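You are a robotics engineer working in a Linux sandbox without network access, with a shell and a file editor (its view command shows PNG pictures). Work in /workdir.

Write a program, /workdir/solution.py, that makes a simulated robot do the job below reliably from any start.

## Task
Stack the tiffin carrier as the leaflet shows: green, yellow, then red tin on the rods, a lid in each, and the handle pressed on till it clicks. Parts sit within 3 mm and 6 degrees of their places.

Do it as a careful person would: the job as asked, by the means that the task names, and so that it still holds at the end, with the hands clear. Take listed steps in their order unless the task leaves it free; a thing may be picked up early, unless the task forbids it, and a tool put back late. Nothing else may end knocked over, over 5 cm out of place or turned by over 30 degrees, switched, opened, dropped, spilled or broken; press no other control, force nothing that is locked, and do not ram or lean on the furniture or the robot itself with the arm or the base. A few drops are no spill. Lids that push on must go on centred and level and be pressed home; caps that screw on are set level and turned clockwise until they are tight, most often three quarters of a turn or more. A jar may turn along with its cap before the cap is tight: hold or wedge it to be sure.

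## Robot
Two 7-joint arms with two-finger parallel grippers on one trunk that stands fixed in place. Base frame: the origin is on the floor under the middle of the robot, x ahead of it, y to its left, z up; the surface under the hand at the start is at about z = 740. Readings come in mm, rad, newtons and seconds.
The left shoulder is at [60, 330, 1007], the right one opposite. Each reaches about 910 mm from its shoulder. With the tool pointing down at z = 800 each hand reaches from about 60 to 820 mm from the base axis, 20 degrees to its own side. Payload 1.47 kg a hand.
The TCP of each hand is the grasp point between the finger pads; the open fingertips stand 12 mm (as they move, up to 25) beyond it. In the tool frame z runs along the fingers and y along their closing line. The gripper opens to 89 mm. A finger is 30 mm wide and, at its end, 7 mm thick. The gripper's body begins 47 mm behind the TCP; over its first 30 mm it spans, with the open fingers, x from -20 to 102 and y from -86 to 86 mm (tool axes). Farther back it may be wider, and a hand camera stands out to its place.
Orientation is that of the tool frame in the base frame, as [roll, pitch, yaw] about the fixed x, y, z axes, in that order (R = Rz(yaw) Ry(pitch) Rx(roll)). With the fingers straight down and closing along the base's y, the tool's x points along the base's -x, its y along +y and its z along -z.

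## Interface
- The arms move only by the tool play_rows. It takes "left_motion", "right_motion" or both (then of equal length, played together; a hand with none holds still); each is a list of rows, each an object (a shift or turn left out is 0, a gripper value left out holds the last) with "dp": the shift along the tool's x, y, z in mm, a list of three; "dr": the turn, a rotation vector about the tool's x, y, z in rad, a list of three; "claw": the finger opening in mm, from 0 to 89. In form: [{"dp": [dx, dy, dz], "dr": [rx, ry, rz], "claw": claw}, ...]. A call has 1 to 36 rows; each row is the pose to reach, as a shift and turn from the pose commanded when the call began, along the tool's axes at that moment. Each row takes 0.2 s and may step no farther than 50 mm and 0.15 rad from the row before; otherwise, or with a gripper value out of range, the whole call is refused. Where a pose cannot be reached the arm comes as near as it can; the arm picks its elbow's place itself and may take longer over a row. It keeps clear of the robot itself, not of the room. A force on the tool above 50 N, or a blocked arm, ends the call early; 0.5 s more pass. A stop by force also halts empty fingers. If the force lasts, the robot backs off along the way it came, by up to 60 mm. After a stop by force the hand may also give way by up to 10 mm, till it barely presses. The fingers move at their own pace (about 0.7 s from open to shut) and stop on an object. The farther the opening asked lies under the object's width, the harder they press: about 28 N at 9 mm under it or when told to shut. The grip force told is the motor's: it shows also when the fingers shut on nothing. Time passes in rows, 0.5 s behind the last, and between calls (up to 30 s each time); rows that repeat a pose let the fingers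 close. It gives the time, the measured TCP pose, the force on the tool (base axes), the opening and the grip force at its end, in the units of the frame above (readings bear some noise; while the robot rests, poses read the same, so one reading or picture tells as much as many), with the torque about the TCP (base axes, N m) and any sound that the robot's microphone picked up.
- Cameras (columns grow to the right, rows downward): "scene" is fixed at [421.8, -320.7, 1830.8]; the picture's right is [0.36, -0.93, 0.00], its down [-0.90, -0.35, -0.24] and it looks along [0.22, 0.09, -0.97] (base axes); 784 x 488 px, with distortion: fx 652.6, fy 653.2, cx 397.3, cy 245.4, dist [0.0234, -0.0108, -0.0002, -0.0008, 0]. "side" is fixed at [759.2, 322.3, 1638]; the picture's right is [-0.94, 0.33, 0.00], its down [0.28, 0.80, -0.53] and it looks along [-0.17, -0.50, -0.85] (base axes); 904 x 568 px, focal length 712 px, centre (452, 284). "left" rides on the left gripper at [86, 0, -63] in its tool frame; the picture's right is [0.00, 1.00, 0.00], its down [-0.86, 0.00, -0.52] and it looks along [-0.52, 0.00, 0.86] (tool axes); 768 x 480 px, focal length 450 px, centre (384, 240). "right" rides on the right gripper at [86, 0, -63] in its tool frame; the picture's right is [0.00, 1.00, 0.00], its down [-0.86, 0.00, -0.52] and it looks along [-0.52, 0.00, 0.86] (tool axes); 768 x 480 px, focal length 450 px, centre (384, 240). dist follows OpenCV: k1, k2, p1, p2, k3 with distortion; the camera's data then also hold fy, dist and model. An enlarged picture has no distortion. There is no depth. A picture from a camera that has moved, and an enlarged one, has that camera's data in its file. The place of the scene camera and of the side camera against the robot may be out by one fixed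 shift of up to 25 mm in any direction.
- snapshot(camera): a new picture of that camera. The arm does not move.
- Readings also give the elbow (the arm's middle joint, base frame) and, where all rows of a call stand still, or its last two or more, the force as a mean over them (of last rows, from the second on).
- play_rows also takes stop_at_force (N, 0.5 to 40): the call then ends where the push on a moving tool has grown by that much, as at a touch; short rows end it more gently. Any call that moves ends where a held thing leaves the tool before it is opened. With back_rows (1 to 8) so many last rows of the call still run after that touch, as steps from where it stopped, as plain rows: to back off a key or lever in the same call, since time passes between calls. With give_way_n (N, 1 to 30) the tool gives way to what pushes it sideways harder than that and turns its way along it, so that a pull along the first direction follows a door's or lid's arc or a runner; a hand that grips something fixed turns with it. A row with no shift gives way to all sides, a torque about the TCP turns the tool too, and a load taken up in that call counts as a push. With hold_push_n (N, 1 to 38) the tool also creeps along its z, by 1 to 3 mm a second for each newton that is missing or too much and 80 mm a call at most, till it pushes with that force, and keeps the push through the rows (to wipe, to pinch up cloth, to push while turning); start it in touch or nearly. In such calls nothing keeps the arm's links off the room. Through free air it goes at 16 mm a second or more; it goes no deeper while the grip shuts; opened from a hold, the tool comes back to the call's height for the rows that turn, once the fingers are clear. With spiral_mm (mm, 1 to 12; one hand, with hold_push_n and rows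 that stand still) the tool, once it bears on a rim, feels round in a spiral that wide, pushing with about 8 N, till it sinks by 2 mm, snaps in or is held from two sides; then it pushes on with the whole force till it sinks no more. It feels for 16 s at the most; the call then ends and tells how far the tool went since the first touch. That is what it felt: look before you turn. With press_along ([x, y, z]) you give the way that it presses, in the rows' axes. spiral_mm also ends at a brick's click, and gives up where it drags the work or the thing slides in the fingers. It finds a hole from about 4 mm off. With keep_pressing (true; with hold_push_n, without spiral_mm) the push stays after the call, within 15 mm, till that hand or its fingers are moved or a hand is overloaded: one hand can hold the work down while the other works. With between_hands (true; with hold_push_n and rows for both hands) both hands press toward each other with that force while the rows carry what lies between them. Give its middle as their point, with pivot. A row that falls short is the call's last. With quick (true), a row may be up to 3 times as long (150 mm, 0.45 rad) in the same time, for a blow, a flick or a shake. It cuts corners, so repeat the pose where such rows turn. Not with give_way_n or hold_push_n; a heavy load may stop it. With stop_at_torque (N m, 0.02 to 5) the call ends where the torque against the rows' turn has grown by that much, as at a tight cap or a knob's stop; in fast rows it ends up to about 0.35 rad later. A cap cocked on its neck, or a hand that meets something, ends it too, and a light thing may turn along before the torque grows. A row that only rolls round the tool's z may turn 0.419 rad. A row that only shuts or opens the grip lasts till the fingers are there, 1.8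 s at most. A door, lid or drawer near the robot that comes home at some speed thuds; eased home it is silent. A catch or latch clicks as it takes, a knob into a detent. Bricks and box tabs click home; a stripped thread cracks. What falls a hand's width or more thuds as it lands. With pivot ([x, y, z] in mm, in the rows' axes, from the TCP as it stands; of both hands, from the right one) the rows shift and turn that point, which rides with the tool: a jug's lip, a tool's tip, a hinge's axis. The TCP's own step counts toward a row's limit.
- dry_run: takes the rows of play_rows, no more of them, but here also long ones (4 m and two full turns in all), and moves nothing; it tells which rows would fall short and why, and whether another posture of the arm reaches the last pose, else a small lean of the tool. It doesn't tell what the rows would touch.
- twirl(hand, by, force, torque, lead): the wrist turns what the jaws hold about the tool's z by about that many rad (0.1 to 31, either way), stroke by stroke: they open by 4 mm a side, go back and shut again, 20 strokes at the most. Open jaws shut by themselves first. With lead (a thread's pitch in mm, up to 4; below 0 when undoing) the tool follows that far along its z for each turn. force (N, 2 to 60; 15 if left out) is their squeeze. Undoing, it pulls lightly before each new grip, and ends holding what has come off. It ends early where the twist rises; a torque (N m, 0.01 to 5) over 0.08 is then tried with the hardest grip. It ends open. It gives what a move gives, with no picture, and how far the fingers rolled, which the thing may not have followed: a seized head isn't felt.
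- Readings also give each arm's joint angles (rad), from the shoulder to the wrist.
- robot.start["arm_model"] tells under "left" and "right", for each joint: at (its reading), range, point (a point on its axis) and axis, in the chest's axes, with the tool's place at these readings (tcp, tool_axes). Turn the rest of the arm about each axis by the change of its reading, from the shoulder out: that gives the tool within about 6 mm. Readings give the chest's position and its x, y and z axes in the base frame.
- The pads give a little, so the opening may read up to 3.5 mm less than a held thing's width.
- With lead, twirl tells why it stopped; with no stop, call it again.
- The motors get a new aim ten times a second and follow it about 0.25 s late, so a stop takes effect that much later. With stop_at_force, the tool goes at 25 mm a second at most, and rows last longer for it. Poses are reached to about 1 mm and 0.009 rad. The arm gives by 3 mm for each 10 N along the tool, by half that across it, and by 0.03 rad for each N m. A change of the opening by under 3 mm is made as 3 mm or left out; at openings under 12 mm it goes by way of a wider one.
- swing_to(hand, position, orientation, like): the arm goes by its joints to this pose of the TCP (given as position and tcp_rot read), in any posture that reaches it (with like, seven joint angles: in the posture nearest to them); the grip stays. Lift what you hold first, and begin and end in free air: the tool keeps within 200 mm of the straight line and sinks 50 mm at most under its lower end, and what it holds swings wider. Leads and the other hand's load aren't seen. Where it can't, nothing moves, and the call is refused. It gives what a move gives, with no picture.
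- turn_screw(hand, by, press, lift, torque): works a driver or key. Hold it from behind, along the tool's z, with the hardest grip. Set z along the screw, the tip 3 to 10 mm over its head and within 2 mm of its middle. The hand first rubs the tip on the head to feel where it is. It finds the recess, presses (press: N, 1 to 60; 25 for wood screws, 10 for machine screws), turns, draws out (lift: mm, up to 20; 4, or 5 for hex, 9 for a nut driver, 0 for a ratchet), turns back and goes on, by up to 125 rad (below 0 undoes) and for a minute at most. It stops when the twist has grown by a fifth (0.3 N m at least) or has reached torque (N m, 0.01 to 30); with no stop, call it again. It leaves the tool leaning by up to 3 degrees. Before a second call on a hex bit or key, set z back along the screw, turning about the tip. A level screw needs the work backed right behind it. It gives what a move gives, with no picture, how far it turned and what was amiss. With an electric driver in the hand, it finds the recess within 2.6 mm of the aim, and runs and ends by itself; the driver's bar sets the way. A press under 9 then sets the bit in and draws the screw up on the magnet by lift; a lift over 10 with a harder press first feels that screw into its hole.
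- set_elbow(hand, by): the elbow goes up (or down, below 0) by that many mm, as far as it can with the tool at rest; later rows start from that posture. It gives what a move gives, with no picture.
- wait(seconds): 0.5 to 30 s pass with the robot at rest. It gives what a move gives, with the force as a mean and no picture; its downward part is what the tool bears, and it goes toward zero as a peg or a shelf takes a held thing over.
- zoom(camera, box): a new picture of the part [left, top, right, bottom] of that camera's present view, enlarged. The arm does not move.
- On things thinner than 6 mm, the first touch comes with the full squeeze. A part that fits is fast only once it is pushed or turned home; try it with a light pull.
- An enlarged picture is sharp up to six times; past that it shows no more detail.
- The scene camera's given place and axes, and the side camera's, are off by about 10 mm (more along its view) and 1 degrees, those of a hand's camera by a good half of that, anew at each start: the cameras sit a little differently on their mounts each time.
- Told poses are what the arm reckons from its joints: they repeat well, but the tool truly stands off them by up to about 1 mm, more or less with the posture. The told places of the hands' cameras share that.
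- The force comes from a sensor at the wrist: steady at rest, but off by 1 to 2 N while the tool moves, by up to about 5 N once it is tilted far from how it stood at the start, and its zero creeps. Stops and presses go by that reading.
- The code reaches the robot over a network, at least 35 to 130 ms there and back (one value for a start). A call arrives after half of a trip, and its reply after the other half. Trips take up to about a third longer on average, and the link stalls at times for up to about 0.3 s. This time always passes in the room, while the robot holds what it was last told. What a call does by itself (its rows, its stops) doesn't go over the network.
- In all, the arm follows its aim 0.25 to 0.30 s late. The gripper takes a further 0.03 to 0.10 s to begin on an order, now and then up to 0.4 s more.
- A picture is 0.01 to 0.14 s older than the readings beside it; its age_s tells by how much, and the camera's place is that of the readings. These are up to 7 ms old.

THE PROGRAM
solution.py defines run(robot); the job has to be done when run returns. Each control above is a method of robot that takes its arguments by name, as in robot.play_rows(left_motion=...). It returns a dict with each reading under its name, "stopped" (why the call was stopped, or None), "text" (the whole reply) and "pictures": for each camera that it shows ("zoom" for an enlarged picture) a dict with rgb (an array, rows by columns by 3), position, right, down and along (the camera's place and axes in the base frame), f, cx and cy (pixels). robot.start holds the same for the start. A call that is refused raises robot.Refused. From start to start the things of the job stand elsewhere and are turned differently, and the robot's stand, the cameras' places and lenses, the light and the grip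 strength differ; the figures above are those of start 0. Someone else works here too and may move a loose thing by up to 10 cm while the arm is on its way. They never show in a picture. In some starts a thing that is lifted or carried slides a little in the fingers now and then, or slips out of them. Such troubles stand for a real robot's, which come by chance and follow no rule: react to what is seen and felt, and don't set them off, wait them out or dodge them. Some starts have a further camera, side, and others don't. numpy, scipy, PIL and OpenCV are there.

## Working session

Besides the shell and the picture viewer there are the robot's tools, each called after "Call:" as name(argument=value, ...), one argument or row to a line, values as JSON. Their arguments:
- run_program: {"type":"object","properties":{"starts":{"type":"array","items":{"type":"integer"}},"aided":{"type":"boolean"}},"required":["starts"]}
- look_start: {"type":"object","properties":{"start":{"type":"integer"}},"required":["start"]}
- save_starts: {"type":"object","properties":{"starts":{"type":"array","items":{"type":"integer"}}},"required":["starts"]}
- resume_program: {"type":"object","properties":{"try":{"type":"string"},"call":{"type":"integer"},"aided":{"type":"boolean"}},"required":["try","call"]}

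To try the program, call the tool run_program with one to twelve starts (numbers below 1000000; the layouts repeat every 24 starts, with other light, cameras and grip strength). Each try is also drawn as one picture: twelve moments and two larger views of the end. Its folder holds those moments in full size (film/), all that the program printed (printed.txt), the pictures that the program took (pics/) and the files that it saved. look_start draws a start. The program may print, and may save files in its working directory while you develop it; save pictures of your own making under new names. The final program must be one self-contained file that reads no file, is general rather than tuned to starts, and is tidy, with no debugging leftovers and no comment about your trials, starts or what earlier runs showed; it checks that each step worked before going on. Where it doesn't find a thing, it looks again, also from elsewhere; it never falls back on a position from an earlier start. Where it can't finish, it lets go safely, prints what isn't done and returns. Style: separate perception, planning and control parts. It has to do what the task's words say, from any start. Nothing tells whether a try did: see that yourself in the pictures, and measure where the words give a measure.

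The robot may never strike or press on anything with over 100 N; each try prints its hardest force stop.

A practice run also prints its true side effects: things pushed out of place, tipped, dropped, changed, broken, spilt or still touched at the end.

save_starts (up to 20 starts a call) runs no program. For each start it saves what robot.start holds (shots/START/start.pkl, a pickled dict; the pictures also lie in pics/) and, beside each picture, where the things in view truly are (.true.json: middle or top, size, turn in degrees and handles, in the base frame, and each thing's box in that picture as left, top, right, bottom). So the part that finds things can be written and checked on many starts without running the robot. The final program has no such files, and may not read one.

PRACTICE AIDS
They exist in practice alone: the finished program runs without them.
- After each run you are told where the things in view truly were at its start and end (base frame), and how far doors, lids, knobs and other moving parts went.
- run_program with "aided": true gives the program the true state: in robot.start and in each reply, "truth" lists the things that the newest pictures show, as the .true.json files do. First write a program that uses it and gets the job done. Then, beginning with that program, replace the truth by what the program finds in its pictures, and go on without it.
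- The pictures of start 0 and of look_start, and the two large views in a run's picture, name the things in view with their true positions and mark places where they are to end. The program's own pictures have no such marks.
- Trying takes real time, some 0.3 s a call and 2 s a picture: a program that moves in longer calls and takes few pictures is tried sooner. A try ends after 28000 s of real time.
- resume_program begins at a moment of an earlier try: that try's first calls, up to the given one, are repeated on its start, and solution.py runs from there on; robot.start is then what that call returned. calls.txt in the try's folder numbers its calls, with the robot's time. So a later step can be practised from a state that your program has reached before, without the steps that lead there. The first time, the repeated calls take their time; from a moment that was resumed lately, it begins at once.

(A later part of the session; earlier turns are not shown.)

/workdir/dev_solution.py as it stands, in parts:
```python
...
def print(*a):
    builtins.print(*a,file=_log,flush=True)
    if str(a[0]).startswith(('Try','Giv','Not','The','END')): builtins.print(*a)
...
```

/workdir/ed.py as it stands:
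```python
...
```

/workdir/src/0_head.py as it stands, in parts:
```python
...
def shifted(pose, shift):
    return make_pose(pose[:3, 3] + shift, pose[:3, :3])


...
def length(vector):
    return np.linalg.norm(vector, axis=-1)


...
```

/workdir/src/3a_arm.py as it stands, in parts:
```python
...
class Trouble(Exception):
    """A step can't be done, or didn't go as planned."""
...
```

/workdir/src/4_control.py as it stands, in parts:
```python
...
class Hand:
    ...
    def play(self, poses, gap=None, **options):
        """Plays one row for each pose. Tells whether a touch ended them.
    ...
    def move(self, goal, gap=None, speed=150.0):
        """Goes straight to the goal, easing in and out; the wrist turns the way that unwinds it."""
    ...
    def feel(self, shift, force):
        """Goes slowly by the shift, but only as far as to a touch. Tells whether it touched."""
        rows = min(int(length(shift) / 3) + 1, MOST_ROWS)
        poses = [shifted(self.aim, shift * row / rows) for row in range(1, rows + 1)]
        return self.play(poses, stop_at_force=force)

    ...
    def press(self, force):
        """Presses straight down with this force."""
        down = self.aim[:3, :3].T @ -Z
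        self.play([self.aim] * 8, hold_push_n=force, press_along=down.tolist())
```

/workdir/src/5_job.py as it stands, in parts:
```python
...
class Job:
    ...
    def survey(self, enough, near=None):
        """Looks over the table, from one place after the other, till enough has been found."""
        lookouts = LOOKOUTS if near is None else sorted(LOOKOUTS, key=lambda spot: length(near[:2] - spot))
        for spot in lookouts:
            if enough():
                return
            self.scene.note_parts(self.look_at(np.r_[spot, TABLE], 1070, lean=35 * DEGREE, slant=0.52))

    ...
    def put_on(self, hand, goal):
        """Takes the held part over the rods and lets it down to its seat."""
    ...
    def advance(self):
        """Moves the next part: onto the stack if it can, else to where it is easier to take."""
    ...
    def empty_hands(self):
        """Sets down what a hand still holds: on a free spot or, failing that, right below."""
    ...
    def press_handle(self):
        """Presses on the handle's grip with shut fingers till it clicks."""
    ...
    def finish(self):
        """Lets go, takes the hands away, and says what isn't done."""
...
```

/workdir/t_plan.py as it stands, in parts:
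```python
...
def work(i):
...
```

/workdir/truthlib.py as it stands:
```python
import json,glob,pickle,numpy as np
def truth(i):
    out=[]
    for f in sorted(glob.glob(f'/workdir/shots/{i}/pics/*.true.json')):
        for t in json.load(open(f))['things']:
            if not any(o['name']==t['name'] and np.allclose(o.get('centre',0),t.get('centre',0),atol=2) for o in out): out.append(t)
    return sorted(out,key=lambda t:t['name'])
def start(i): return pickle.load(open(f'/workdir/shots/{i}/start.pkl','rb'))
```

```bash
cd /workdir && cat src/3a_arm.py src/3b_plan.py
```

```text
# ========================================================================================= planning

TRAVEL_HEIGHT = TABLE + ROD_HEIGHT + 50
PASS_LEVEL, APPROACH = ROD_HEIGHT + 15, 35.0


class Trouble(Exception):
    """A step can't be done, or didn't go as planned."""


class Arm:
    """What one arm can reach."""

    REACH, WRIST_BEHIND, WRIST_ASIDE, MOST_TWIST = 641.0, 247.0, 76.0, 125 * DEGREE
    CAMERA = np.array([86.0, 0.0, -63.0])

    def __init__(self, side):
        self.side, self.sign = side, 1 if side == "left" else -1
        self.shoulder = np.array([60.0, 330.0 * self.sign, 1007.0])
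        self.ready = tool_pose((540, 330 * self.sign, 1020), 0.0)
        self.park = tool_pose((300, 370 * self.sign, 1020), 0.0)

    def outward(self, pose):
        """The bearing from the shoulder."""
        return bearing(pose[:3, 3] - self.shoulder)

    def twist(self, tool):
        """How far the last joint is from the middle of its range, with the elbow up."""
        return wrap(yaw_and_lean(tool)[0] - self.outward(tool))

    def elbow_swing(self, tool, elbow):
        return abs((elbow - self.shoulder) @ heading(self.outward(tool) + np.pi / 2))

    def wrist(self, tool):
        axis = tool[:3, 2]
        behind = tool[:3, 3] - self.WRIST_BEHIND * axis
        toward = self.shoulder - behind
        return behind + self.WRIST_ASIDE * unit(toward - (toward @ axis) * axis)

    def reaches(self, tool):
        return length(self.wrist(tool) - self.shoulder) < self.REACH

    def covers(self, point):
        """Whether a point is in the zone where this arm works at ease."""
        return 320 < length(point[:2] - self.shoulder[:2]) < 660 and self.sign * point[1] > -110

    def strain(self, tool):
        """A cost for working at this pose; infinite if the arm can't."""
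        if not self.reaches(tool) or self.sign * tool[1, 3] < -140:
            return np.inf
        twist = abs(self.twist(tool)) / self.MOST_TWIST
        return twist ** 2 if twist < 1 else np.inf

    def clearance(self, tool, gap, points):
        """The least distance from the points to the gripper and the forearm."""
        return min(gripper_shape(gap).distance(apply(inverse(tool), points)),
                   Shape([Tube(self.wrist(tool), self.shoulder, 55)]).distance(points))

    def state(self, tool, twist=None):
        """Position, yaw and lean; between two such states the wrist never winds up."""
        yaw, lean = yaw_and_lean(tool)
        middle = self.outward(tool) + (twist or 0.0)
        return np.r_[tool[:3, 3], middle + wrap(yaw - middle), lean]

    def leaning_out(self, tool, angle):
        """The tool after its fingers have been pointed away from the shoulder by this angle."""
        return nudged(tool, np.r_[0, 0, 0, angle * heading(self.outward(tool) - np.pi / 2)])

    def within_reach(self, tool):
        """The tool at the same place, leaning out as much as it takes to get there."""
        for angle in np.arange(0, 45, 3) * DEGREE:
            if self.reaches(self.leaning_out(tool, angle)):
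                return self.leaning_out(tool, angle)
        raise Trouble(f"a place is out of the {self.side} arm's reach")

    def viewpoint(self, target, height, twist=0.0, lean=0.0, slant=0.22):
        """A pose at this height from which the camera sees the target, at a slant to the fingers."""
        level = tool_pose(target, self.outward(make_pose(target)) + twist)
        for angle in np.arange(lean, 61 * DEGREE, 5 * DEGREE):
            tool = self.leaning_out(level, angle) @ make_pose(-self.CAMERA)
            sight = tool[:3, :3] @ (Z - slant * X)
            tool = shifted(tool, sight * (height - tool[2, 3]) / sight[2])
            if self.reaches(tool):
                return tool
        raise Trouble(f"a place is out of the {self.side} camera's sight")


def between(start, end, shares):
    """Tool poses at these shares of the way from one state to another."""
    states = start + (end - start) * np.array(shares)[:, None]
    return [tool_pose(state[:3], state[3], state[4:]) for state in states]


@dataclass
class Grasp:
    """The tool's pose in a part's frame; grounded where the fingertips are to end just off a floor."""

    pose: np.ndarray
    cost: float
    grounded: bool


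@dataclass
class Hold:
    """How a kind of part is held: the fingers' gap on it and off it, and how it may shift in them.

    The leeway counts in the tool's axes, about the point of the part's axis at this height.
    """

    grasps: list
    width: float
    opening: float
    height: float
    leeway: np.ndarray


LEANS = np.array([0, 6, -6, 12, -12, 20, -20, 28, 36]) * DEGREE
HALF_TURNS = (0.0, np.pi)


def pinch(point, yaw, lean, overlap, aside=0.0):
    """The tool with the point between its pads and their lowest corner this far below it."""
    inset = (overlap - (16 - abs(aside)) * abs(np.sin(lean))) / np.cos(lean)
    return tool_pose(point, yaw, lean * heading(yaw - np.pi / 2)[:2]) @ make_pose((aside, 0, inset - 25))


def tin_grasps():
    """By the wall, about midway between the ears."""
    offsets = np.array([0, 15, -15, 30, -30, 45, -45]) * DEGREE
    for offset, side, flip, lean in itertools.product(offsets, HALF_TURNS, HALF_TURNS, LEANS):
        rim = 49.5 * heading(offset + side + np.pi / 2) + Z * TIN_HEIGHT
        yield Grasp(pinch(rim, offset + side + flip, lean, 21), 2 * abs(offset) + 5 * abs(lean), False)


def lid_grasps():
    """By the knob."""
    for yaw, lean in itertools.product(np.arange(0, 360, 30) * DEGREE, LEANS):
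        yield Grasp(pinch(Z * 9, yaw, lean, 5.5, min(40 * lean, 10)), 5 * abs(lean), True)


def handle_grasps():
    """By the grip: from its top, or from either side for when it lies."""
    rolls = np.array([0, 8, 16, 25, 35, 74, 82, 90, 96, 104, 112]) * DEGREE
    for roll, flip, lean in itertools.product(np.unique([rolls, -rolls]), HALF_TURNS, LEANS):
        lying = abs(roll) > 1
        grip = make_pose(Z * GRIP_HEIGHT, turn(X * roll))
        yield Grasp(grip @ pinch(0 * Z, flip, lean, GRIP_RADIUS - 1.5 if lying else 16),
                    5 * abs(lean) + 4 * abs(abs(roll) - lying * np.pi / 2), lying)


MM_AND_DEGREES = np.array([1, 1, 1, DEGREE, DEGREE, DEGREE])
HOLDS = {"tin": Hold(list(tin_grasps()), 5.0, 22, 38, MM_AND_DEGREES * [0.7, 0.5, 4, 2, 3, 3]),
         "lid": Hold(list(lid_grasps()), 17.8, 32, 9, MM_AND_DEGREES * [3, 1, 3, 3, 3, 0.1]),
         "handle": Hold(list(handle_grasps()), 15.9, 24, 40, MM_AND_DEGREES * [3, 0.5, 3, 4, 3, 0.5])}
SPOTS = np.array([(x, y, TABLE) for x in range(380, 760, 45) for y in range(-590, 420, 45)], float)


def crowding(arm, tool, gap, obstacles):
    """A cost for the things that the hand passes closely on its way down to this pose."""
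    points = np.vstack([obstacle.points for obstacle in obstacles])
    points = points[(points[:, 2] > TABLE + 60) | (length(points[:, :2] - tool[:2, 3]) < 150)]
    least = np.inf
    for height in np.linspace(tool[2, 3], max(tool[2, 3], TRAVEL_HEIGHT), 4):
        least = min(least, arm.clearance(arm.within_reach(at_height(tool, height)), gap, points))
        if least < 2.5:
            return np.inf
    return 0.3 * max(12 - least, 0)


def overhang(tool, part):
    """How far camera or knuckles stick out behind a part at the back, where the leaflet leans."""
    bulges = apply(tool, [(108, 13, -60), (108, -13, -60), (0, 68, -35), (0, -68, -35)])
    return max((bulges[:, 0] - 0.55 * (bulges[:, 2] - TABLE)).max()
               - max(part.points[:, 0].max(), 790), 0)


def pick_options(arm, part, obstacles):
    """The grasps by which this arm can take the part, each with what it costs."""
    hold, options = HOLDS[part.kind], []
    for grasp in hold.grasps:
        tool = part.pose @ grasp.pose
        cost = grasp.cost + arm.strain(shifted(tool, Z * APPROACH)) if tool[2, 2] < -0.75 else np.inf
        if cost < np.inf:
            cost += crowding(arm, tool, hold.opening, obstacles) + 0.1 * overhang(tool, part)
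        if cost < np.inf:
            options.append((cost, grasp))
    return options


def best_transfer(arm, part, options, goals, level, obstacles):
    """The cheapest grasp and goal, with the part let down to the goal from this level, or None."""
    pairs = [(cost + arm.strain(at_height(goal, TABLE + level) @ grasp.pose), grasp, goal)
             for cost, grasp in options for goal in goals if (goal @ grasp.pose)[2, 2] < -0.31]
    least, best = np.inf, None
    for cost, grasp, goal in sorted(pairs, key=lambda pair: pair[0]):
        if cost >= least:
            break
        cost += crowding(arm, goal @ grasp.pose, HOLDS[part.kind].opening, obstacles)
        if cost < least:
            least, best = cost, (grasp, goal)
    return best


def plan_stacking(arm, part, scene):
    """A grasp and a goal that take the part straight to its place on the stack, or None."""
    seat, obstacles = scene.stack.pose @ scene.next_place(), scene.others(part)
    yaws = np.arange(0, 360, 15) * DEGREE if part.kind == "lid" else HALF_TURNS
    goals = [seat @ make_pose(rotation=turn(Z * yaw)) for yaw in yaws]
    return best_transfer(arm, part, pick_options(arm, part, obstacles), goals, PASS_LEVEL, obstacles)


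def plan_setting_down(arm, taker, part, options, scene):
    """A grasp and a goal on a free spot where the taker arm gets at the part easily, or None.

    A lying handle is stood on the edge of its bar, so that it tips upright, where the grasp allows.
    """
    obstacles = scene.others(part)

    def awkwardness(spot):
        room = min(length(spot[:2] - other.middle[:2]) - 50 * (other is scene.stack)
                   for other in obstacles)
        stretch = max(length(spot[:2] - taker.shoulder[:2]) - 560, 0)
        return length(spot - part.middle) + 12 * max(170 - room, 0) + 3 * stretch

    spots = sorted((spot for spot in SPOTS if arm.covers(spot) and taker.covers(spot)),
                   key=awkwardness)[:25]
    for roll in [0.0] if part.upright else [22 * DEGREE, LYING_ROLL]:
        for spot in spots if options else []:
            yaws = HALF_TURNS if 0 < roll < 1 else np.arange(0, 360, 45) * DEGREE
            goals = [make_pose(spot + Z * BAR_HALF_WIDTH * np.sin(roll),
                               turn(Z * (taker.outward(make_pose(spot)) + yaw)) @ turn(X * way))
                     for yaw in yaws for way in {roll, -roll}]
            if arm is taker or not 0 < roll < 1:
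                plan = best_transfer(arm, part, options, goals, 60, obstacles)
                if plan:
                    return plan
    return None


def corners(arm, start, ends, obstacles):
    """A short way from the start to one of the ends that keeps to bare table where it can."""
    nodes = np.vstack([start, ends, [spot for spot in SPOTS if arm.covers(spot)]])[:, :2]
    legs = nodes - nodes[:, None]
    samples = nodes[:, None] + legs * np.linspace(0, 1, 12)[:, None, None, None]
    nearness = sum(np.maximum((165 if obstacle.kind == "frame" else 130)
                              - length(samples - obstacle.middle[:2]), 0) for obstacle in obstacles)
    costs, before = dijkstra(length(legs) * (1 + nearness.mean(0) / 8) + 50, indices=0,
                             return_predecessors=True)
    way = [1 + np.argmin((costs + 15 * nearness[0, :, 0])[1:1 + len(ends)])]
    while way[0]:
        way.insert(0, before[way[0]])
    return nodes[way]


def plan_route(arm, part, grasp, tool, ends, obstacles):
    """Tool poses that carry the part to one of the ends, turned like this tool, as low as is safe."""
    way = corners(arm, part.pose[:3, 3], ends, obstacles)
    covered = np.r_[0, np.cumsum(length(np.diff(way, axis=0)) + 1)]
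    turned = between(arm.state(part.pose @ grasp.pose), arm.state(tool), covered / covered[-1])
    points, held = np.vstack([obstacle.points for obstacle in obstacles]), inverse(grasp.pose)

    def above(corner, level):
        carried = part.at(turned[corner] @ held)
        shift = np.r_[way[corner] - carried.pose[:2, 3], TABLE + level - carried.points[:, 2].min()]
        return arm.within_reach(shifted(turned[corner], shift))

    def clear(pose):
        return min(arm.clearance(pose, HOLDS[part.kind].opening, points),
                   part.shape.distance(apply(inverse(pose @ held), points))) > 11

    route = []
    for corner in range(len(way) - 1):
        for level in (62, 95, 130, PASS_LEVEL):
            leg = [above(corner, level), above(corner + 1, level)]
            if all(map(clear, between(*map(arm.state, leg), np.linspace(0, 1, 20)))):
                break
        route += leg
    return route


def staging_points(arm, stack):
    """Places around the stack where a part can be raised above the rods."""
    around = [stack.pose[:3, 3] + 165 * heading(angle) for angle in np.arange(0, 360, 15) * DEGREE]
    return [point for point in around if arm.covers(point)] or around
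```

```bash
cd /workdir && cat src/4_control.py src/5_job.py
```

```text
# ========================================================================================== control

ROW_SECONDS, MOST_ROWS, TURN_SPEED = 0.2, 36, 0.45


class Hand:
    """One arm with its gripper and camera."""

    READING_NOISE = np.diag([0.5 ** 2] * 3 + [0.003 ** 2] * 3)
    ELBOW_UP = [0.0, 0.05, 0.0, 1.9, 0.0, 1.2, 0.0]

    def __init__(self, robot, side):
        self.robot, self.side, self.arm = robot, side, Arm(side)
        self.reading, self.mount, self.clicked = robot.start, None, False
        self.aim, self.doubt = self.pose, self.READING_NOISE

    def read(self, name):
        return self.reading[f"{self.side}_{name}"]

    @property
    def pose(self):
        return make_pose(self.read("position"),
                         Rotation.from_euler("xyz", self.read("tcp_rot")).as_matrix())

    @property
    def gap(self):
        return self.read("finger_gap")

    @property
    def holding(self):
        return self.gap > 1.5 and self.read("grip_force") > 8

    def look(self):
        """A view of this hand's camera. The first that shows the fingers well sets the mount."""
        picture = self.robot.snapshot(camera=self.side)["pictures"][self.side]
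        if self.mount is None:
            self.mount = measure_mount(View(picture, np.eye(4), self.pose, self.gap), self.pose, self.gap)
        return View(picture, np.eye(4) if self.mount is None else self.mount, self.pose, self.gap)

    def play(self, poses, gap=None, **options):
        """Plays one row for each pose. Tells whether a touch ended them.

        Rows count from the pose last commanded, which the robot doesn't tell, so that pose is
        tracked as the aim, and is corrected by each reading.
        """
        steps = [inverse(self.aim) @ pose for pose in poses]
        rows = [{"dp": step[:3, 3].tolist(), "dr": turn_vector(step).tolist()} for step in steps]
        if gap is not None:
            rows[0]["claw"] = float(gap)
        was_holding = self.holding and gap is None
        self.reading = self.robot.play_rows(**{f"{self.side}_motion": rows}, **options)
        heard = [line for line in self.reading["text"].splitlines() if line.startswith("heard")]
        self.clicked |= any(sound in line for line in heard for sound in ("snap", "click"))
        stopped, miss = self.reading["stopped"] or "", difference(self.pose, poses[-1])
        if stopped or length(miss[:3]) > 3 or "hold_push_n" in options:
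            self.aim, self.doubt = self.pose, self.READING_NOISE
        else:
            lever = np.eye(6)
            lever[:3, 3:] = np.cross(np.eye(3), poses[-1][:3, 3] - self.aim[:3, 3]).T
            spread = lever @ self.doubt @ lever.T + 0.01 * self.READING_NOISE
            gain = spread @ np.linalg.inv(spread + self.READING_NOISE)
            self.aim, self.doubt = nudged(poses[-1], gain @ miss), spread - gain @ spread
        if was_holding and not self.holding:
            raise Trouble("the part left the fingers")
        if not options and (stopped or length(miss[:3]) > 12):
            raise Trouble(f"the {self.side} hand didn't arrive: {stopped or 'out of reach'}")
        return bool(stopped)

    def move(self, goal, gap=None, speed=150.0):
        """Goes straight to the goal, easing in and out; the wrist turns the way that unwinds it."""
        start = self.arm.state(self.aim, self.arm.sign * self.read("joint angles")[6])
        end = self.arm.state(goal)
        way = end - start
        seconds = max(length(way[:3]) / speed, (abs(way[3]) + length(way[4:])) / TURN_SPEED)
        rows = int(seconds / ROW_SECONDS) + 3
        calls = rows // (MOST_ROWS + 1) + 1
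        time = np.linspace(0, 1, rows // calls + 1)[1:]
        for call in range(calls):
            self.play(between(start, end, (call + time * time * (3 - 2 * time)) / calls), gap)

    def rise(self):
        """Goes up till the fingers are above everything on the table."""
        if self.aim[2, 3] < TRAVEL_HEIGHT - 50 and not self.arm.reaches(at_height(self.aim, TRAVEL_HEIGHT)):
            self.move(self.arm.within_reach(shifted(self.aim, Z * 45)))
        if self.aim[2, 3] < TRAVEL_HEIGHT - 5:
            self.move(self.arm.within_reach(at_height(self.aim, TRAVEL_HEIGHT)))

    def travel(self, goal, gap=None):
        """Takes the empty hand over everything to the goal, and keeps the elbow up."""
        self.rise()
        if abs(self.read("joint angles")[2]) > 1.7:
            self.untwist()
        self.move(goal, gap)
        if self.arm.elbow_swing(self.aim, self.read("elbow")) > 60:
            with suppress(self.robot.Refused):
                self.reading = self.robot.set_elbow(hand=self.side, by=200)

    def untwist(self):
        """Brings an arm whose shoulder has turned over back to the posture that plans count on."""
        ready = self.arm.ready
        self.move(ready)
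        with suppress(self.robot.Refused):
            self.reading = self.robot.swing_to(
                hand=self.side, position=ready[:3, 3].tolist(), like=self.ELBOW_UP,
                orientation=Rotation.from_matrix(ready[:3, :3]).as_euler("xyz").tolist())
            self.aim, self.doubt = self.pose, self.READING_NOISE

    def park(self):
        if length(difference(self.aim, self.arm.park)) > 10:
            self.travel(self.arm.park)

    def feel(self, shift, force):
        """Goes slowly by the shift, but only as far as to a touch. Tells whether it touched."""
        rows = min(int(length(shift) / 3) + 1, MOST_ROWS)
        poses = [shifted(self.aim, shift * row / rows) for row in range(1, rows + 1)]
        return self.play(poses, stop_at_force=force)

    def grip(self, gap):
        self.play([self.aim], gap)

    def release(self, gap):
        """Opens the fingers and takes them off the part: sideways if they lie flat, else up."""
        flat = self.aim[2, 2] > -0.7
        self.grip(gap + 6 * flat)
        if flat:
            self.move(shifted(self.aim, -50 * unit(self.aim[:3, 2] * (X + Y))), speed=50)
        self.rise()

    def press(self, force):
        """Presses straight down with this force."""
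        down = self.aim[:3, :3].T @ -Z
        self.play([self.aim] * 8, hold_push_n=force, press_along=down.tolist())


# ============================================================================================== job

MOST_TRIES = 7
LOOKOUTS = [(540, 150), (770, 150), (770, -330), (540, -330), (650, -60), (430, -100), (650, -560),
            (430, -520), (850, -120), (650, 380), (430, 330)]


class Job:
    """Does the leaflet's steps. The hand nearer to the frame stacks; the other passes it parts."""

    def __init__(self, robot):
        self.troubles = (Trouble, robot.Refused)
        self.hands = [Hand(robot, "left"), Hand(robot, "right")]
        self.scene, self.main, self.load = Scene(), self.hands[1], None

    def use(self, hand):
        """Gets the other hand out of this hand's way."""
        for other in self.hands:
            if other is not hand:
                other.park()
        return hand

    def look_at(self, target, height, **how):
        reach = self.main.arm.sign * target[1] > -110
        hand = self.use(self.main if reach else next(h for h in self.hands if h is not self.main))
        hand.travel(hand.arm.viewpoint(target, height, **how), gap=60)
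        return hand.look()

    def survey(self, enough, near=None):
        """Looks over the table, from one place after the other, till enough has been found."""
        lookouts = LOOKOUTS if near is None else sorted(LOOKOUTS, key=lambda spot: length(near[:2] - spot))
        for spot in lookouts:
            if enough():
                return
            self.scene.note_parts(self.look_at(np.r_[spot, TABLE], 1070, lean=35 * DEGREE, slant=0.52))

    def check_stack(self):
        """Measures the stack; the scene counts a step once a picture shows its part in place."""
        for twist, height in ((0, 1060), (0.9, 1060), (-0.9, 1120)):
            view = self.look_at(apply(self.scene.stack.pose, Z * 130), height, twist=twist, slant=0.33)
            if self.scene.note_stack(view):
                return
        raise Trouble("the frame isn't to be seen")

    def locate(self, name):
        """A loose part of this name, as a look from close by shows it now."""
        near = self.main.aim[:3, 3]
        for _ in range(5):
            self.survey(lambda: self.scene.named(name), near)
            if not self.scene.named(name):
                break
            part = min(self.scene.named(name), key=lambda part: length(part.middle - self.main.arm.shoulder))
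            self.scene.forget(part)
            near = part.middle
            for seen in self.scene.note_parts(self.look_at(near, TRAVEL_HEIGHT)):
                if seen.name == name and length(seen.middle - near) < 45:
                    return seen
        raise Trouble(f"no {name} is to be found")

    def pick(self, hand, part, grasp):
        """Grips the part, and gives it as it was last seen."""
        hold, tool = HOLDS[part.kind], part.pose @ grasp.pose
        self.use(hand).travel(hand.arm.within_reach(at_height(tool, TRAVEL_HEIGHT)), hold.opening)
        hand.move(shifted(tool, Z * APPROACH))
        seen = fit(hand.look(), part, doubt(3, 2, 0.3, 0.1 if part.kind == "lid" else 1), [self.scene.stack])
        if seen.match < GOOD_MATCH:
            raise Trouble(f"the {part.name} has moved")
        tool = seen.pose @ grasp.pose
        hand.move(shifted(tool, Z * (APPROACH - 8)))
        if hand.feel(-Z * (APPROACH - 8 + 7 * grasp.grounded), 4):
            if hand.pose[2, 3] > tool[2, 3] + 4:
                raise Trouble(f"the fingers met something above the {part.name}")
            hand.move(shifted(hand.aim, Z))
        hand.grip(0)
        if not hand.holding or abs(hand.gap - hold.width) > 2.5:
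            hand.release(hold.opening)
            raise Trouble(f"the fingers missed the {part.name}")
        self.scene.forget(part)
        self.load = seen, grasp
        return seen

    def carry(self, hand, turned, ends):
        part, grasp = self.load
        held = part.at(hand.aim @ inverse(grasp.pose))
        for tool in plan_route(hand.arm, held, grasp, turned, ends, self.scene.others()):
            if length(difference(tool, hand.aim) / MM_AND_DEGREES) > 4:
                hand.move(tool)

    def set_down(self, hand, goal):
        """Puts the held part on the table."""
        part, grasp = self.load
        tool = goal @ grasp.pose
        self.carry(hand, tool if tool[2, 2] < -0.7 else tool_pose(tool[:3, 3], yaw_and_lean(tool)[0]), [goal[:3, 3]])
        hand.move(shifted(tool, Z * 20))
        hand.feel(-Z * 30, 4)
        self.scene.loose.append(part.at(goal))
        self.load = None
        hand.release(HOLDS[part.kind].opening)

    def line_up(self, hand, place, level):
        """Brings the held part over its place on the frame, by one picture that shows both.

        Gives the part's pose in the tool's frame.
        """
        (part, grasp), view, tool = self.load, hand.look(), hand.pose
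        hold, held = HOLDS[part.kind], part.at(tool @ inverse(grasp.pose))
        pivot = make_pose(apply(held.pose, Z * hold.height), tool[:3, :3])
        held = fit(view, held, hold.leeway, [self.scene.stack], pivot)
        if held.match < 0.5:
            raise Trouble(f"the {part.name} sits askew in the fingers")
        stack = fit(view, self.scene.stack, doubt(2, 1, 0.2, 0.2), [held])
        if 0 < stack.match < 0.45:
            raise Trouble("the frame has moved")
        in_tool = inverse(tool) @ held.pose
        hand.move(stack.pose @ at_height(place, level) @ inverse(in_tool))
        return in_tool

    def put_on(self, hand, goal):
        """Takes the held part over the rods and lets it down to its seat."""
        (part, grasp), step = self.load, STEPS[self.scene.steps]
        place = inverse(self.scene.stack.pose) @ goal
        over = at_height(goal, TABLE + PASS_LEVEL) @ grasp.pose
        self.carry(hand, over, staging_points(hand.arm, self.scene.stack))
        hand.move(hand.arm.within_reach(at_height(hand.aim, over[2, 3])))
        hand.move(over)
        hover = step.entry + 7
        self.line_up(hand, place, PASS_LEVEL)
        if hand.feel(Z * (hover - PASS_LEVEL), 6):
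            raise Trouble(f"the {part.name} met something above its place")
        for _ in range(3):
            self.line_up(hand, place, hover)
            above = hand.aim
            hand.feel(Z * (step.seat - 4 - hover), 12)
            if hover + hand.pose[2, 3] - above[2, 3] < step.seat + 5:
                self.load = None
                hand.release(HOLDS[part.kind].opening)
                return
            hand.move(shifted(above, Z * 3), speed=50)
        raise Trouble(f"the {part.name} doesn't go on")

    def advance(self):
        """Moves the next part: onto the stack if it can, else to where it is easier to take."""
        part = self.locate(STEPS[self.scene.steps].name)
        plan = part.upright and plan_stacking(self.main.arm, part, self.scene)
        if plan:
            self.pick(self.main, part, plan[0])
            self.put_on(self.main, plan[1])
            self.check_stack()
            return
        for hand in sorted(self.hands, key=lambda hand: hand is not self.main):
            options = pick_options(hand.arm, part, self.scene.others(part))
            plan = plan_setting_down(hand.arm, self.main.arm, part, options, self.scene)
            if plan:
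                self.pick(hand, part, plan[0])
                self.set_down(hand, plan[1])
                return
        raise Trouble(f"the {part.name} can't be taken where it lies")

    def empty_hands(self):
        """Sets down what a hand still holds: on a free spot or, failing that, right below."""
        for hand in self.hands:
            if hand.holding and self.load:
                with suppress(*self.troubles):
                    part, grasp = self.load
                    held = part.at(hand.aim @ inverse(grasp.pose))
                    plan = plan_setting_down(hand.arm, hand.arm, held, [(0, grasp)], self.scene)
                    if plan:
                        self.set_down(hand, plan[1])
            if hand.holding:
                hand.feel(Z * (TABLE - hand.aim[2, 3]), 4)
                hand.release(hand.gap + 14)
        self.load = None

    def press_handle(self):
        """Presses on the handle's grip with shut fingers till it clicks."""
        hand, top = self.main, apply(self.scene.stack.pose, Z * (STEPS[-1].seat + GRIP_HEIGHT + GRIP_RADIUS))
        across = bearing(self.scene.stack.pose[:3, 1])
        tool = min((tool_pose(top + Z * 45, across + flip) for flip in HALF_TURNS),
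                   key=lambda tool: abs(hand.arm.twist(tool)))
        tool = make_pose(top, hand.arm.within_reach(tool)[:3, :3]) @ make_pose(-Z * fingertip_depth(0))
        self.use(hand).travel(shifted(tool, Z * 20), gap=0)
        if not hand.feel(-Z * 30, 4):
            raise Trouble("the fingers missed the handle")
        for force in (22, 30, 38):
            if not hand.clicked:
                hand.press(force)
        hand.move(shifted(tool, Z * 20), speed=50)

    def done(self):
        return self.scene.steps == len(STEPS) and self.main.clicked

    def work(self):
        self.survey(self.scene.complete)
        if not self.scene.stack:
            raise Trouble("the frame isn't to be found")
        self.main = min(self.hands, key=lambda hand: length(hand.arm.shoulder - self.scene.stack.middle))
        self.check_stack()
        tries = [0] * (len(STEPS) + 1)
        while not self.done() and tries[self.scene.steps] < MOST_TRIES:
            tries[self.scene.steps] += 1
            try:
                if self.scene.steps < len(STEPS):
                    self.main.clicked = False
                    self.advance()
                else:
                    self.press_handle()
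                    self.check_stack()
            except self.troubles as trouble:
                print(f"Trying again, since {trouble}.")
                self.empty_hands()
                self.check_stack()

    def finish(self):
        """Lets go, takes the hands away, and says what isn't done."""
        for action in (self.empty_hands, *(hand.park for hand in self.hands)):
            with suppress(*self.troubles):
                action()
        left = [f"put on the {step.name}" for step in STEPS[self.scene.steps:]]
        print("The carrier is stacked and its handle has clicked." if self.done()
              else "Not done: " + ", ".join([*left, "press the handle till it clicks."]))


def run(robot):
    job = Job(robot)
    try:
        job.work()
    except job.troubles as trouble:
        print(f"Giving up, since {trouble}.")
    job.finish()
```

```bash
cd /workdir && cat harness.py dev_solution.py t_plan.py lg.sh ed.py lib.py
```

```text
# executed after the source, in its namespace: logs and keeps pictures
import pickle, time as _time, traceback
np.set_printoptions(precision=2,suppress=True,linewidth=200)
_S=dict(n=0,clock=0)
_KIND={'tin lid':'lid','tiffin frame':'frame','tiffin handle':'handle'}; _MID={'tin':24,'lid':8.3,'frame':87,'handle':24}
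def _vs_truth(p):
    T=[t for t in _S.get('truth') or [] if _KIND.get(t['name'],'tin')==p.kind]
    if not T: return ''
    c=apply(p.pose,[0,0,_MID[p.kind]]); t=min(T,key=lambda t:length(c-t['centre']))
    return f"vs truth {(c-t['centre']).round(1)} yaw {0 if p.kind=='lid' else (bearing(p.pose[:3,0])/DEGREE-t['yaw']+90)%180-90:.1f} tilt {np.arccos(min(1,p.pose[2,2]))/DEGREE:.1f}/{t['tilt']}"
class _Robot:
    def __init__(s,r): s.r=r; s.start=r.start; s.Refused=r.Refused
    def __getattr__(s,k):
        def f(**a):
            try: q=getattr(s.r,k)(**a)
            except s.Refused as e: print('   REFUSED',k,e); raise
            if k=='snapshot': _S['pic']=q['pictures'][a['camera']]; _S['truth']=q.get('truth'); return q
            side=a.get('hand') or ('left' if 'left_motion' in a else 'right'); g=lambda n:q[side+'_'+n]; _S['clock']=q['clock']
            extra=[l[:170] for l in q['text'].split('\n') if not l.startswith(('left_','right_','chest','clock','stopped in','truth')) and 'joints allow' not in l]
            names=[f.name for f in traceback.extract_stack()[:-1] if f.name not in('play','run','work','advance','w','<module>','_run','_p','_run_code','_run_module_as_main')][-3:]
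            print(f"  {q['clock']:6.1f} {side[0]} {'.'.join(names):28s}",g('position'),'F',g('ft_force'),'gap',g('finger_gap'),'q',str(np.round(g('joint angles'),1).tolist()).replace(' ',''),(q['stopped'] or '').replace('the force on the tool changed by as much as was asked; the commanded pose now lies on the row\'s line, as far along as the tool got','TOUCH')[:150],extra or '')
            return q
        return f
_look=Hand.look
def _l(self):
    v=_look(self); _S['n']+=1; tag=[f.name for f in traceback.extract_stack()[:-1] if f.name!='look_at'][-1]
    _S['file']=f"{_S['n']:03d}_{tag}"; _S['rec']=dict(pic=_S['pic'],tool=self.pose,gap=self.gap,side=self.side,truth=_S['truth'],mount=np.eye(4) if self.mount is None else self.mount,steps=_S['job'].scene.steps,stacked=[(p.name,p.pose) for p in _S['job'].scene.stacked],loose=[(p.name,p.pose) for p in _S['job'].scene.loose],stack=_S['job'].scene.stack and _S['job'].scene.stack.pose)
    pickle.dump(_S['rec'],open(_S['file']+'.pkl','wb')); _S['fits']=[]; print('LOOK',_S['file'],'' if self.mount is not None else 'NO MOUNT'); return v
Hand.look=_l
def _keep(p,prior=None):
    _S['fits'].append((p.name,p.pose,p.match,len(p.shape.edges),prior)); pickle.dump(_S['fits'],open(_S['file']+'.fit','wb'))
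_fit=fit
def fit(view,part,*a,**k):
    p=_fit(view,part,*a,**k); who=[f.name for f in traceback.extract_stack()[:-1]]
    if 'find_parts' not in who and part.kind!='fingers' and 'find_fallen' not in who:
        print(f"   FIT {who[-1]} {p.name} {p.match:.2f} moved",(difference(p.pose,part.pose)/MM_AND_DEGREES).round(1),_vs_truth(p)); _keep(p,part.pose)
    return p
_fp=find_parts
def find_parts(*a,**k):
    P=_fp(*a,**k)
    for p in P: print(f"   SEEN {p.name} {p.match:.2f}",p.pose[:3,3].round(),_vs_truth(p)); _keep(p)
    return P
_ji=Job.__init__
def _i(self,r): _S['job']=self; _ji(self,r)
Job.__init__=_i
_pk=Job.pick
def _p(self,hand,part,grasp): print(f'PICK step {self.scene.steps}',hand.side,part.name,part.pose[:3,3].round(),f'cost {grasp.cost:.1f}'); return _pk(self,hand,part,grasp)
_p.__name__='w'; Job.pick=_p
_run=run
def run(robot):
    t=_time.process_time(); _run(_Robot(robot)); print('END clock',_S['clock'],'looks',_S['n'],'cpu',round(_time.process_time()-t))
import sys; sys.path.insert(0,'/workdir')
import lib, builtins
_log=open('log.txt','w')
def print(*a):
    builtins.print(*a,file=_log,flush=True)
    if str(a[0]).startswith(('Try','Giv','Not','The','END')): builtins.print(*a)
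exec(lib.source()); exec(open('/workdir/harness.py').read())
from dev import *
from truthlib import truth
from multiprocessing import Pool
def scene_of(i,rng=None):
    sc=Scene()
    for t in truth(i):
        k=KIND.get(t['name'],'tin'); P=make_pose(t['centre'],turn(Z*t['yaw']*DEGREE)@turn(X*t['tilt']*DEGREE))@make_pose(-Z*MID[k])
        p=Part(t['name'] if k=='tin' else k,SHAPES[k],P)
        if k=='frame': sc.stack=p
        else: sc.loose.append(p)
    return sc
def grow(sc):
    n=STEPS[sc.steps].name; sc.stacked.append(Part(n,SHAPES[n.split()[-1]],sc.next_place())); sc.stack=stack_of(sc.stacked,sc.stack.pose)
def work(i):
    sc=scene_of(i); arms=sorted([Arm('left'),Arm('right')],key=lambda a:length(a.shoulder-sc.stack.middle)); main=arms[0]; out=[f'{i} {main.side[0]} {sc.complete()}']; t0=time.time(); n=0
    while sc.steps<7 and n<16:
        n+=1; name=STEPS[sc.steps].name
        if not sc.named(name): out.append('NO '+name); grow(sc); continue
        part=min(sc.named(name),key=lambda p:length(p.middle-main.shoulder))
        plan=part.upright and plan_stacking(main,part,sc); arm=main; direct=bool(plan)
        if not plan:
            for arm in arms:
                plan=plan_setting_down(arm,main,part,pick_options(arm,part,sc.others(part)),sc)
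                if plan: break
        if not plan: out.append('FAIL '+name+str(part.middle.round())); sc.forget(part); grow(sc); continue
        g,goal=plan; sc.forget(part)
        r=plan_route(arm,part,g,goal,staging_points(arm,sc.stack) if direct else [goal[:3,3]],sc.others())
        lv=[round(part.at(t@inverse(g.pose)).points[:,2].min()-740) for t in r[::2]]
        out.append(f"{name[0]}{'' if direct else '>'+arm.side[0].upper()}{g.cost:.1f}{'' if max(lv)<70 else lv}{'*'*(len(lv)-1)}")
        if direct: grow(sc)
        else: sc.loose.append(part.at(make_pose(np.r_[goal[:2,3],740],turn(Z*bearing(goal[:3,0]))) if goal[2,2]>.7 else goal))
    return ' '.join(out)+f' {time.time()-t0:.0f}s'
if __name__=='__main__':
    for r in Pool(2).map(work,range(24)): print(r)
#!/bin/bash
# lg.sh RUN PATTERN BEFORE AFTER [max matches]
grep -m ${5:-1} -B$3 -A$4 -E "$2" /workdir/runs/$1/log.txt | sed 's/  */ /g; s/vs truth/T/; s/stopped in row [0-9]* ([a-z ]*)://' | cut -c1-${W:-170}
def sub(f,*pairs):
    f='/workdir/src/'+f+'.py'; s=open(f).read()
    for a,b in pairs:
        if isinstance(a,tuple): i=s.index(a[0]); j=s.index(a[1],i) if a[1] else len(s); s=s[:i]+b+s[j:]
        else: assert a in s,(f,a); s=s.replace(a,b)
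    open(f,'w').write(s)
import glob
def source(parts=None):
    return ''.join(open(f).read() for f in sorted(glob.glob('/workdir/src/*.py')))
```

```bash
cd /workdir && W=260 ./lg.sh 016_start2 "didn't arrive" 6 1; W=260 ./lg.sh 016_start5 "didn't arrive" 6 1
```

```text
 FIT measure_stack handle 0.83 moved [-0.1 -0.3 -0.1 -0.3 -0.1 0.5] T [ 0.3 0.1 -0.6] yaw -0.4 tilt 0.1/0
 FIT measure_stack handle 0.83 moved [-0.1 -0.2 -0. -0. -0. 0.3] T [ 0.4 0.1 -0.4] yaw -0.5 tilt 0.3/0
 467.0 r press_handle.travel.move [537.6, -191.4, 988.1] F [-0.6, -0.5, 0.0] gap 0.0 q [1.1,0.1,-0.8,1.9,0.1,1.2,-0.2] 
 469.5 r press_handle.feel [538.1, -192.0, 969.1] F [-0.9, -0.3, 0.4] gap 0.0 q [1.1,0.1,-0.9,1.9,0.1,1.1,-0.2]  TOUCH 
 471.7 r press_handle.press [538.9, -191.6, 967.8] F [-7.2, -2.3, 21.2] gap 0.0 q [1.1,0.1,-0.9,1.9,0.1,1.1,-0.2] ['heard: snap']
 473.4 r press_handle.move [535.7, -191.8, 976.2] F [-1.0, -0.2, -0.3] gap 0.0 q [1.1,0.1,-0.9,1.9,0.1,1.2,-0.2] 
Trying again, since the right hand didn't arrive: out of reach.
 475.0 r look_at.travel.move [535.7, -192.1, 1060.0] F [-0.7, -0.5, -0.2] gap 60.0 q [1.1,0.1,-0.9,1.7,0.1,1.4,-0.0] 
 FIT measure_stack handle 0.85 moved [ 0.4 0.3 0.4 -0. -0.2 -0.2] T [0.5 1.1 0.2] yaw -0.4 tilt 0.4/0
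 FIT measure_stack handle 0.84 moved [ 0.3 0.3 0. -0. -0. -0.3] T [ 0.4 1.1 -0.2] yaw -0.4 tilt 0.2/0
 430.9 r press_handle.travel.move [608.2, -74.5, 988.4] F [0.0, 0.0, -0.1] gap 0.0 q [0.2,0.5,0.4,1.4,-0.2,1.3,-1.2] 
 433.2 r press_handle.feel [608.4, -74.1, 969.7] F [-0.1, -0.2, 0.8] gap 0.0 q [0.2,0.5,0.4,1.4,-0.2,1.3,-1.2]  TOUCH 
 435.5 r press_handle.press [608.8, -74.0, 968.5] F [-8.0, -4.0, 22.5] gap 0.0 q [0.2,0.5,0.4,1.4,-0.2,1.3,-1.2] ['heard: snap']
 437.1 r press_handle.move [607.8, -74.2, 972.2] F [0.0, 0.2, 0.0] gap 0.0 q [0.2,0.5,0.4,1.4,-0.2,1.3,-1.2] 
Trying again, since the right hand didn't arrive: out of reach.
 441.2 r look_at.travel.move [606.3, -75.9, 1060.8] F [0.1, 0.1, -0.2] gap 60.1 q [0.3,0.5,0.2,1.1,-0.1,1.5,0.0] 
```

```bash
cd /workdir && cat > e1.py <<'EOF'
from ed import sub
sub('4_control',(('    def press(self, force):',''),'''    def press(self, force, **options):
        """Presses straight down with this force."""
        down = self.aim[:3, :3].T @ -Z
        self.play([self.aim] * 8, hold_push_n=force, press_along=down.tolist(), **options)


'''))
sub('5_job',('''        hand.move(shifted(tool, Z * 20), speed=50)

    def done''','''        hand.feel(Z * 35, 40)

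    def done'''),
(('    def work(self):','    def finish(self):'),'''    def work(self):
        tries = [0] * (len(STEPS) + 1)
        while tries[self.scene.steps] < MOST_TRIES:
            tries[self.scene.steps] += 1
            try:
                self.empty_hands()
                self.check_stack()
                if self.done():
                    return
                if self.scene.steps < len(STEPS):
                    self.main.clicked = False
                    self.advance()
                else:
                    self.press_handle()
            except self.troubles as trouble:
                print(f"Trying again, since {trouble}.")

'''),
('''            self.put_on(self.main, plan[1])
            self.check_stack()
''','''            self.put_on(self.main, plan[1])
'''),
('''        for twist, height in ((0, 1060), (0.9, 1060), (-0.9, 1120)):
''','''        if not self.scene.stack:
            self.find_frame()
        for twist, height in ((0, 1060), (0.9, 1060), (-0.9, 1120)):
'''),
('''    def check_stack(self):''','''    def find_frame(self):
        self.survey(self.scene.complete)
        if not self.scene.stack:
            raise Trouble("the frame isn't to be found")
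        self.main = min(self.hands, key=lambda hand: length(hand.arm.shoulder - self.scene.stack.middle))

    def check_stack(self):'''),
(('def run(robot):',''),'''def run(robot):
    job = Job(robot)
    job.work()
    job.finish()
'''),('MOST_TRIES = 7','MOST_TRIES = 9'))
EOF
python e1.py && sed -i 's/r=plan_route(arm,part,g,goal,/tool=(at_height(goal,TABLE+PASS_LEVEL) if direct else goal)@g.pose; tool=tool if tool[2,2]<-.7 else tool_pose(tool[:3,3],yaw_and_lean(tool)[0]); r=plan_route(arm,part,g,tool,/' t_plan.py && time python t_plan.py
```

```text
0 r True g0.0 l0.0 y0.0 l0.5 r2.3 l1.0 h>R0.0 h0.0 2s
1 r True g0.0 l0.0 y0.0 l0.0 r0.0 l>L0.0 l0.0 h0.6 2s
2 r True g0.0 l0.0 y0.0 l>L0.0 l0.0 r0.0 l2.4 h>R0.0 h0.0[95] 3s
3 r True g0.0 l1.0 y0.0 l3.1* r0.0 l>L0.0 l1.0 h>L4.2* h1.1 3s
4 r True g0.0 l0.0 y0.0 l0.5 r0.0 l>L0.0 l0.0 h2.2[128, 62]* 2s
5 r True g0.0 l1.0 y0.0 l1.7 r0.0 l>L0.0 l0.0 h0.5 3s
6 r True g0.0 l0.0 y0.0 l1.0* r0.0 l>L0.0 l0.0 h>R0.0 h0.0 3s
7 r True g0.0 l0.0 y0.0 l3.1 r0.0 l>L1.7 l0.0 h>R2.3[189, 62]* h0.0[95] 3s
8 r True g0.0 l0.0 y0.0 l1.7 r0.0 l>L0.0 l0.0 h>R2.7* h>R2.3 h0.0 3s
9 r True g0.0 l0.0 y0.0 l1.7 r0.0 l>L0.0 l0.0 h>R1.6 h0.0[95] 3s
10 r True g0.0 l0.0 y0.0 l>L0.0* l0.0 r0.0 l>L0.0 l0.0 h>R3.0* h0.0 3s
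11 r True g0.0 l0.0 y0.0 l1.0 r0.0 l>L0.0 l0.0 h>R1.0 h0.0 3s
12 r True g0.0[95] l0.0 y0.0 l>L0.0 l0.0 r0.0[95] l1.7 h>R0.0* h0.0[95] 3s
13 r True g0.0 l0.0 y0.0 l1.7 r0.0 l>L0.0 l0.0 h>R0.0 h0.0 3s
14 r True g0.0 l0.0 y0.0 l>L1.7* l0.0 r0.0 l>L0.0 l0.0 h>R1.0* h>R2.2 h0.0 3s
15 r True g0.0 l0.0 y0.0 l3.1 r0.0 l>L0.0 l0.0 h>R0.5[95, 62]* h0.0 3s
16 r True g0.0 l0.0 y0.0 l>L0.0 l0.0 r0.0 l>L0.5 l0.0 h0.0 3s
17 r True g0.0 l0.0 y0.0 l>L0.0 l0.0 r0.0[95] l>L0.0 l0.0 h>R2.4* h0.0 3s
18 r True g0.0 l0.0 y0.0 l1.0 r0.0 l>L3.1* l0.0 h>R1.6 h0.0 3s
19 r True g0.0 l0.0 y0.0 l1.7 r0.0 l>L0.5 l0.0 h1.1[129, 62]* 2s
20 r True g0.0 l0.0 y0.0 l>L0.0 l0.0 r0.0 l>L0.0[62, 95]* l0.0 h>R0.6 h0.0 3s
21 r True g0.0[95] l0.5 y>L0.0 y0.0 l1.7[127] r0.0[95] l>L0.0 l0.0 h>R0.0 h0.0 3s
22 r True g0.0 l0.0 y0.0 l3.1[95] r0.0[95] l>L0.0 l0.0 h>R0.0 h0.0 3s
23 r True g0.0 l0.0 y0.0 l0.5 r0.0 l>L0.5 l0.0 h>R1.7* h0.0[95] 3s
real	0m34.114s
user	1m5.105s
sys	0m1.448s
```

```bash
cd /workdir && cp dev_solution.py solution.py && df -h /workdir | tail -1 && du -sh runs
```

```text
/dev/vda        252G  2.7G   79G   4% /
1.2G	runs
```

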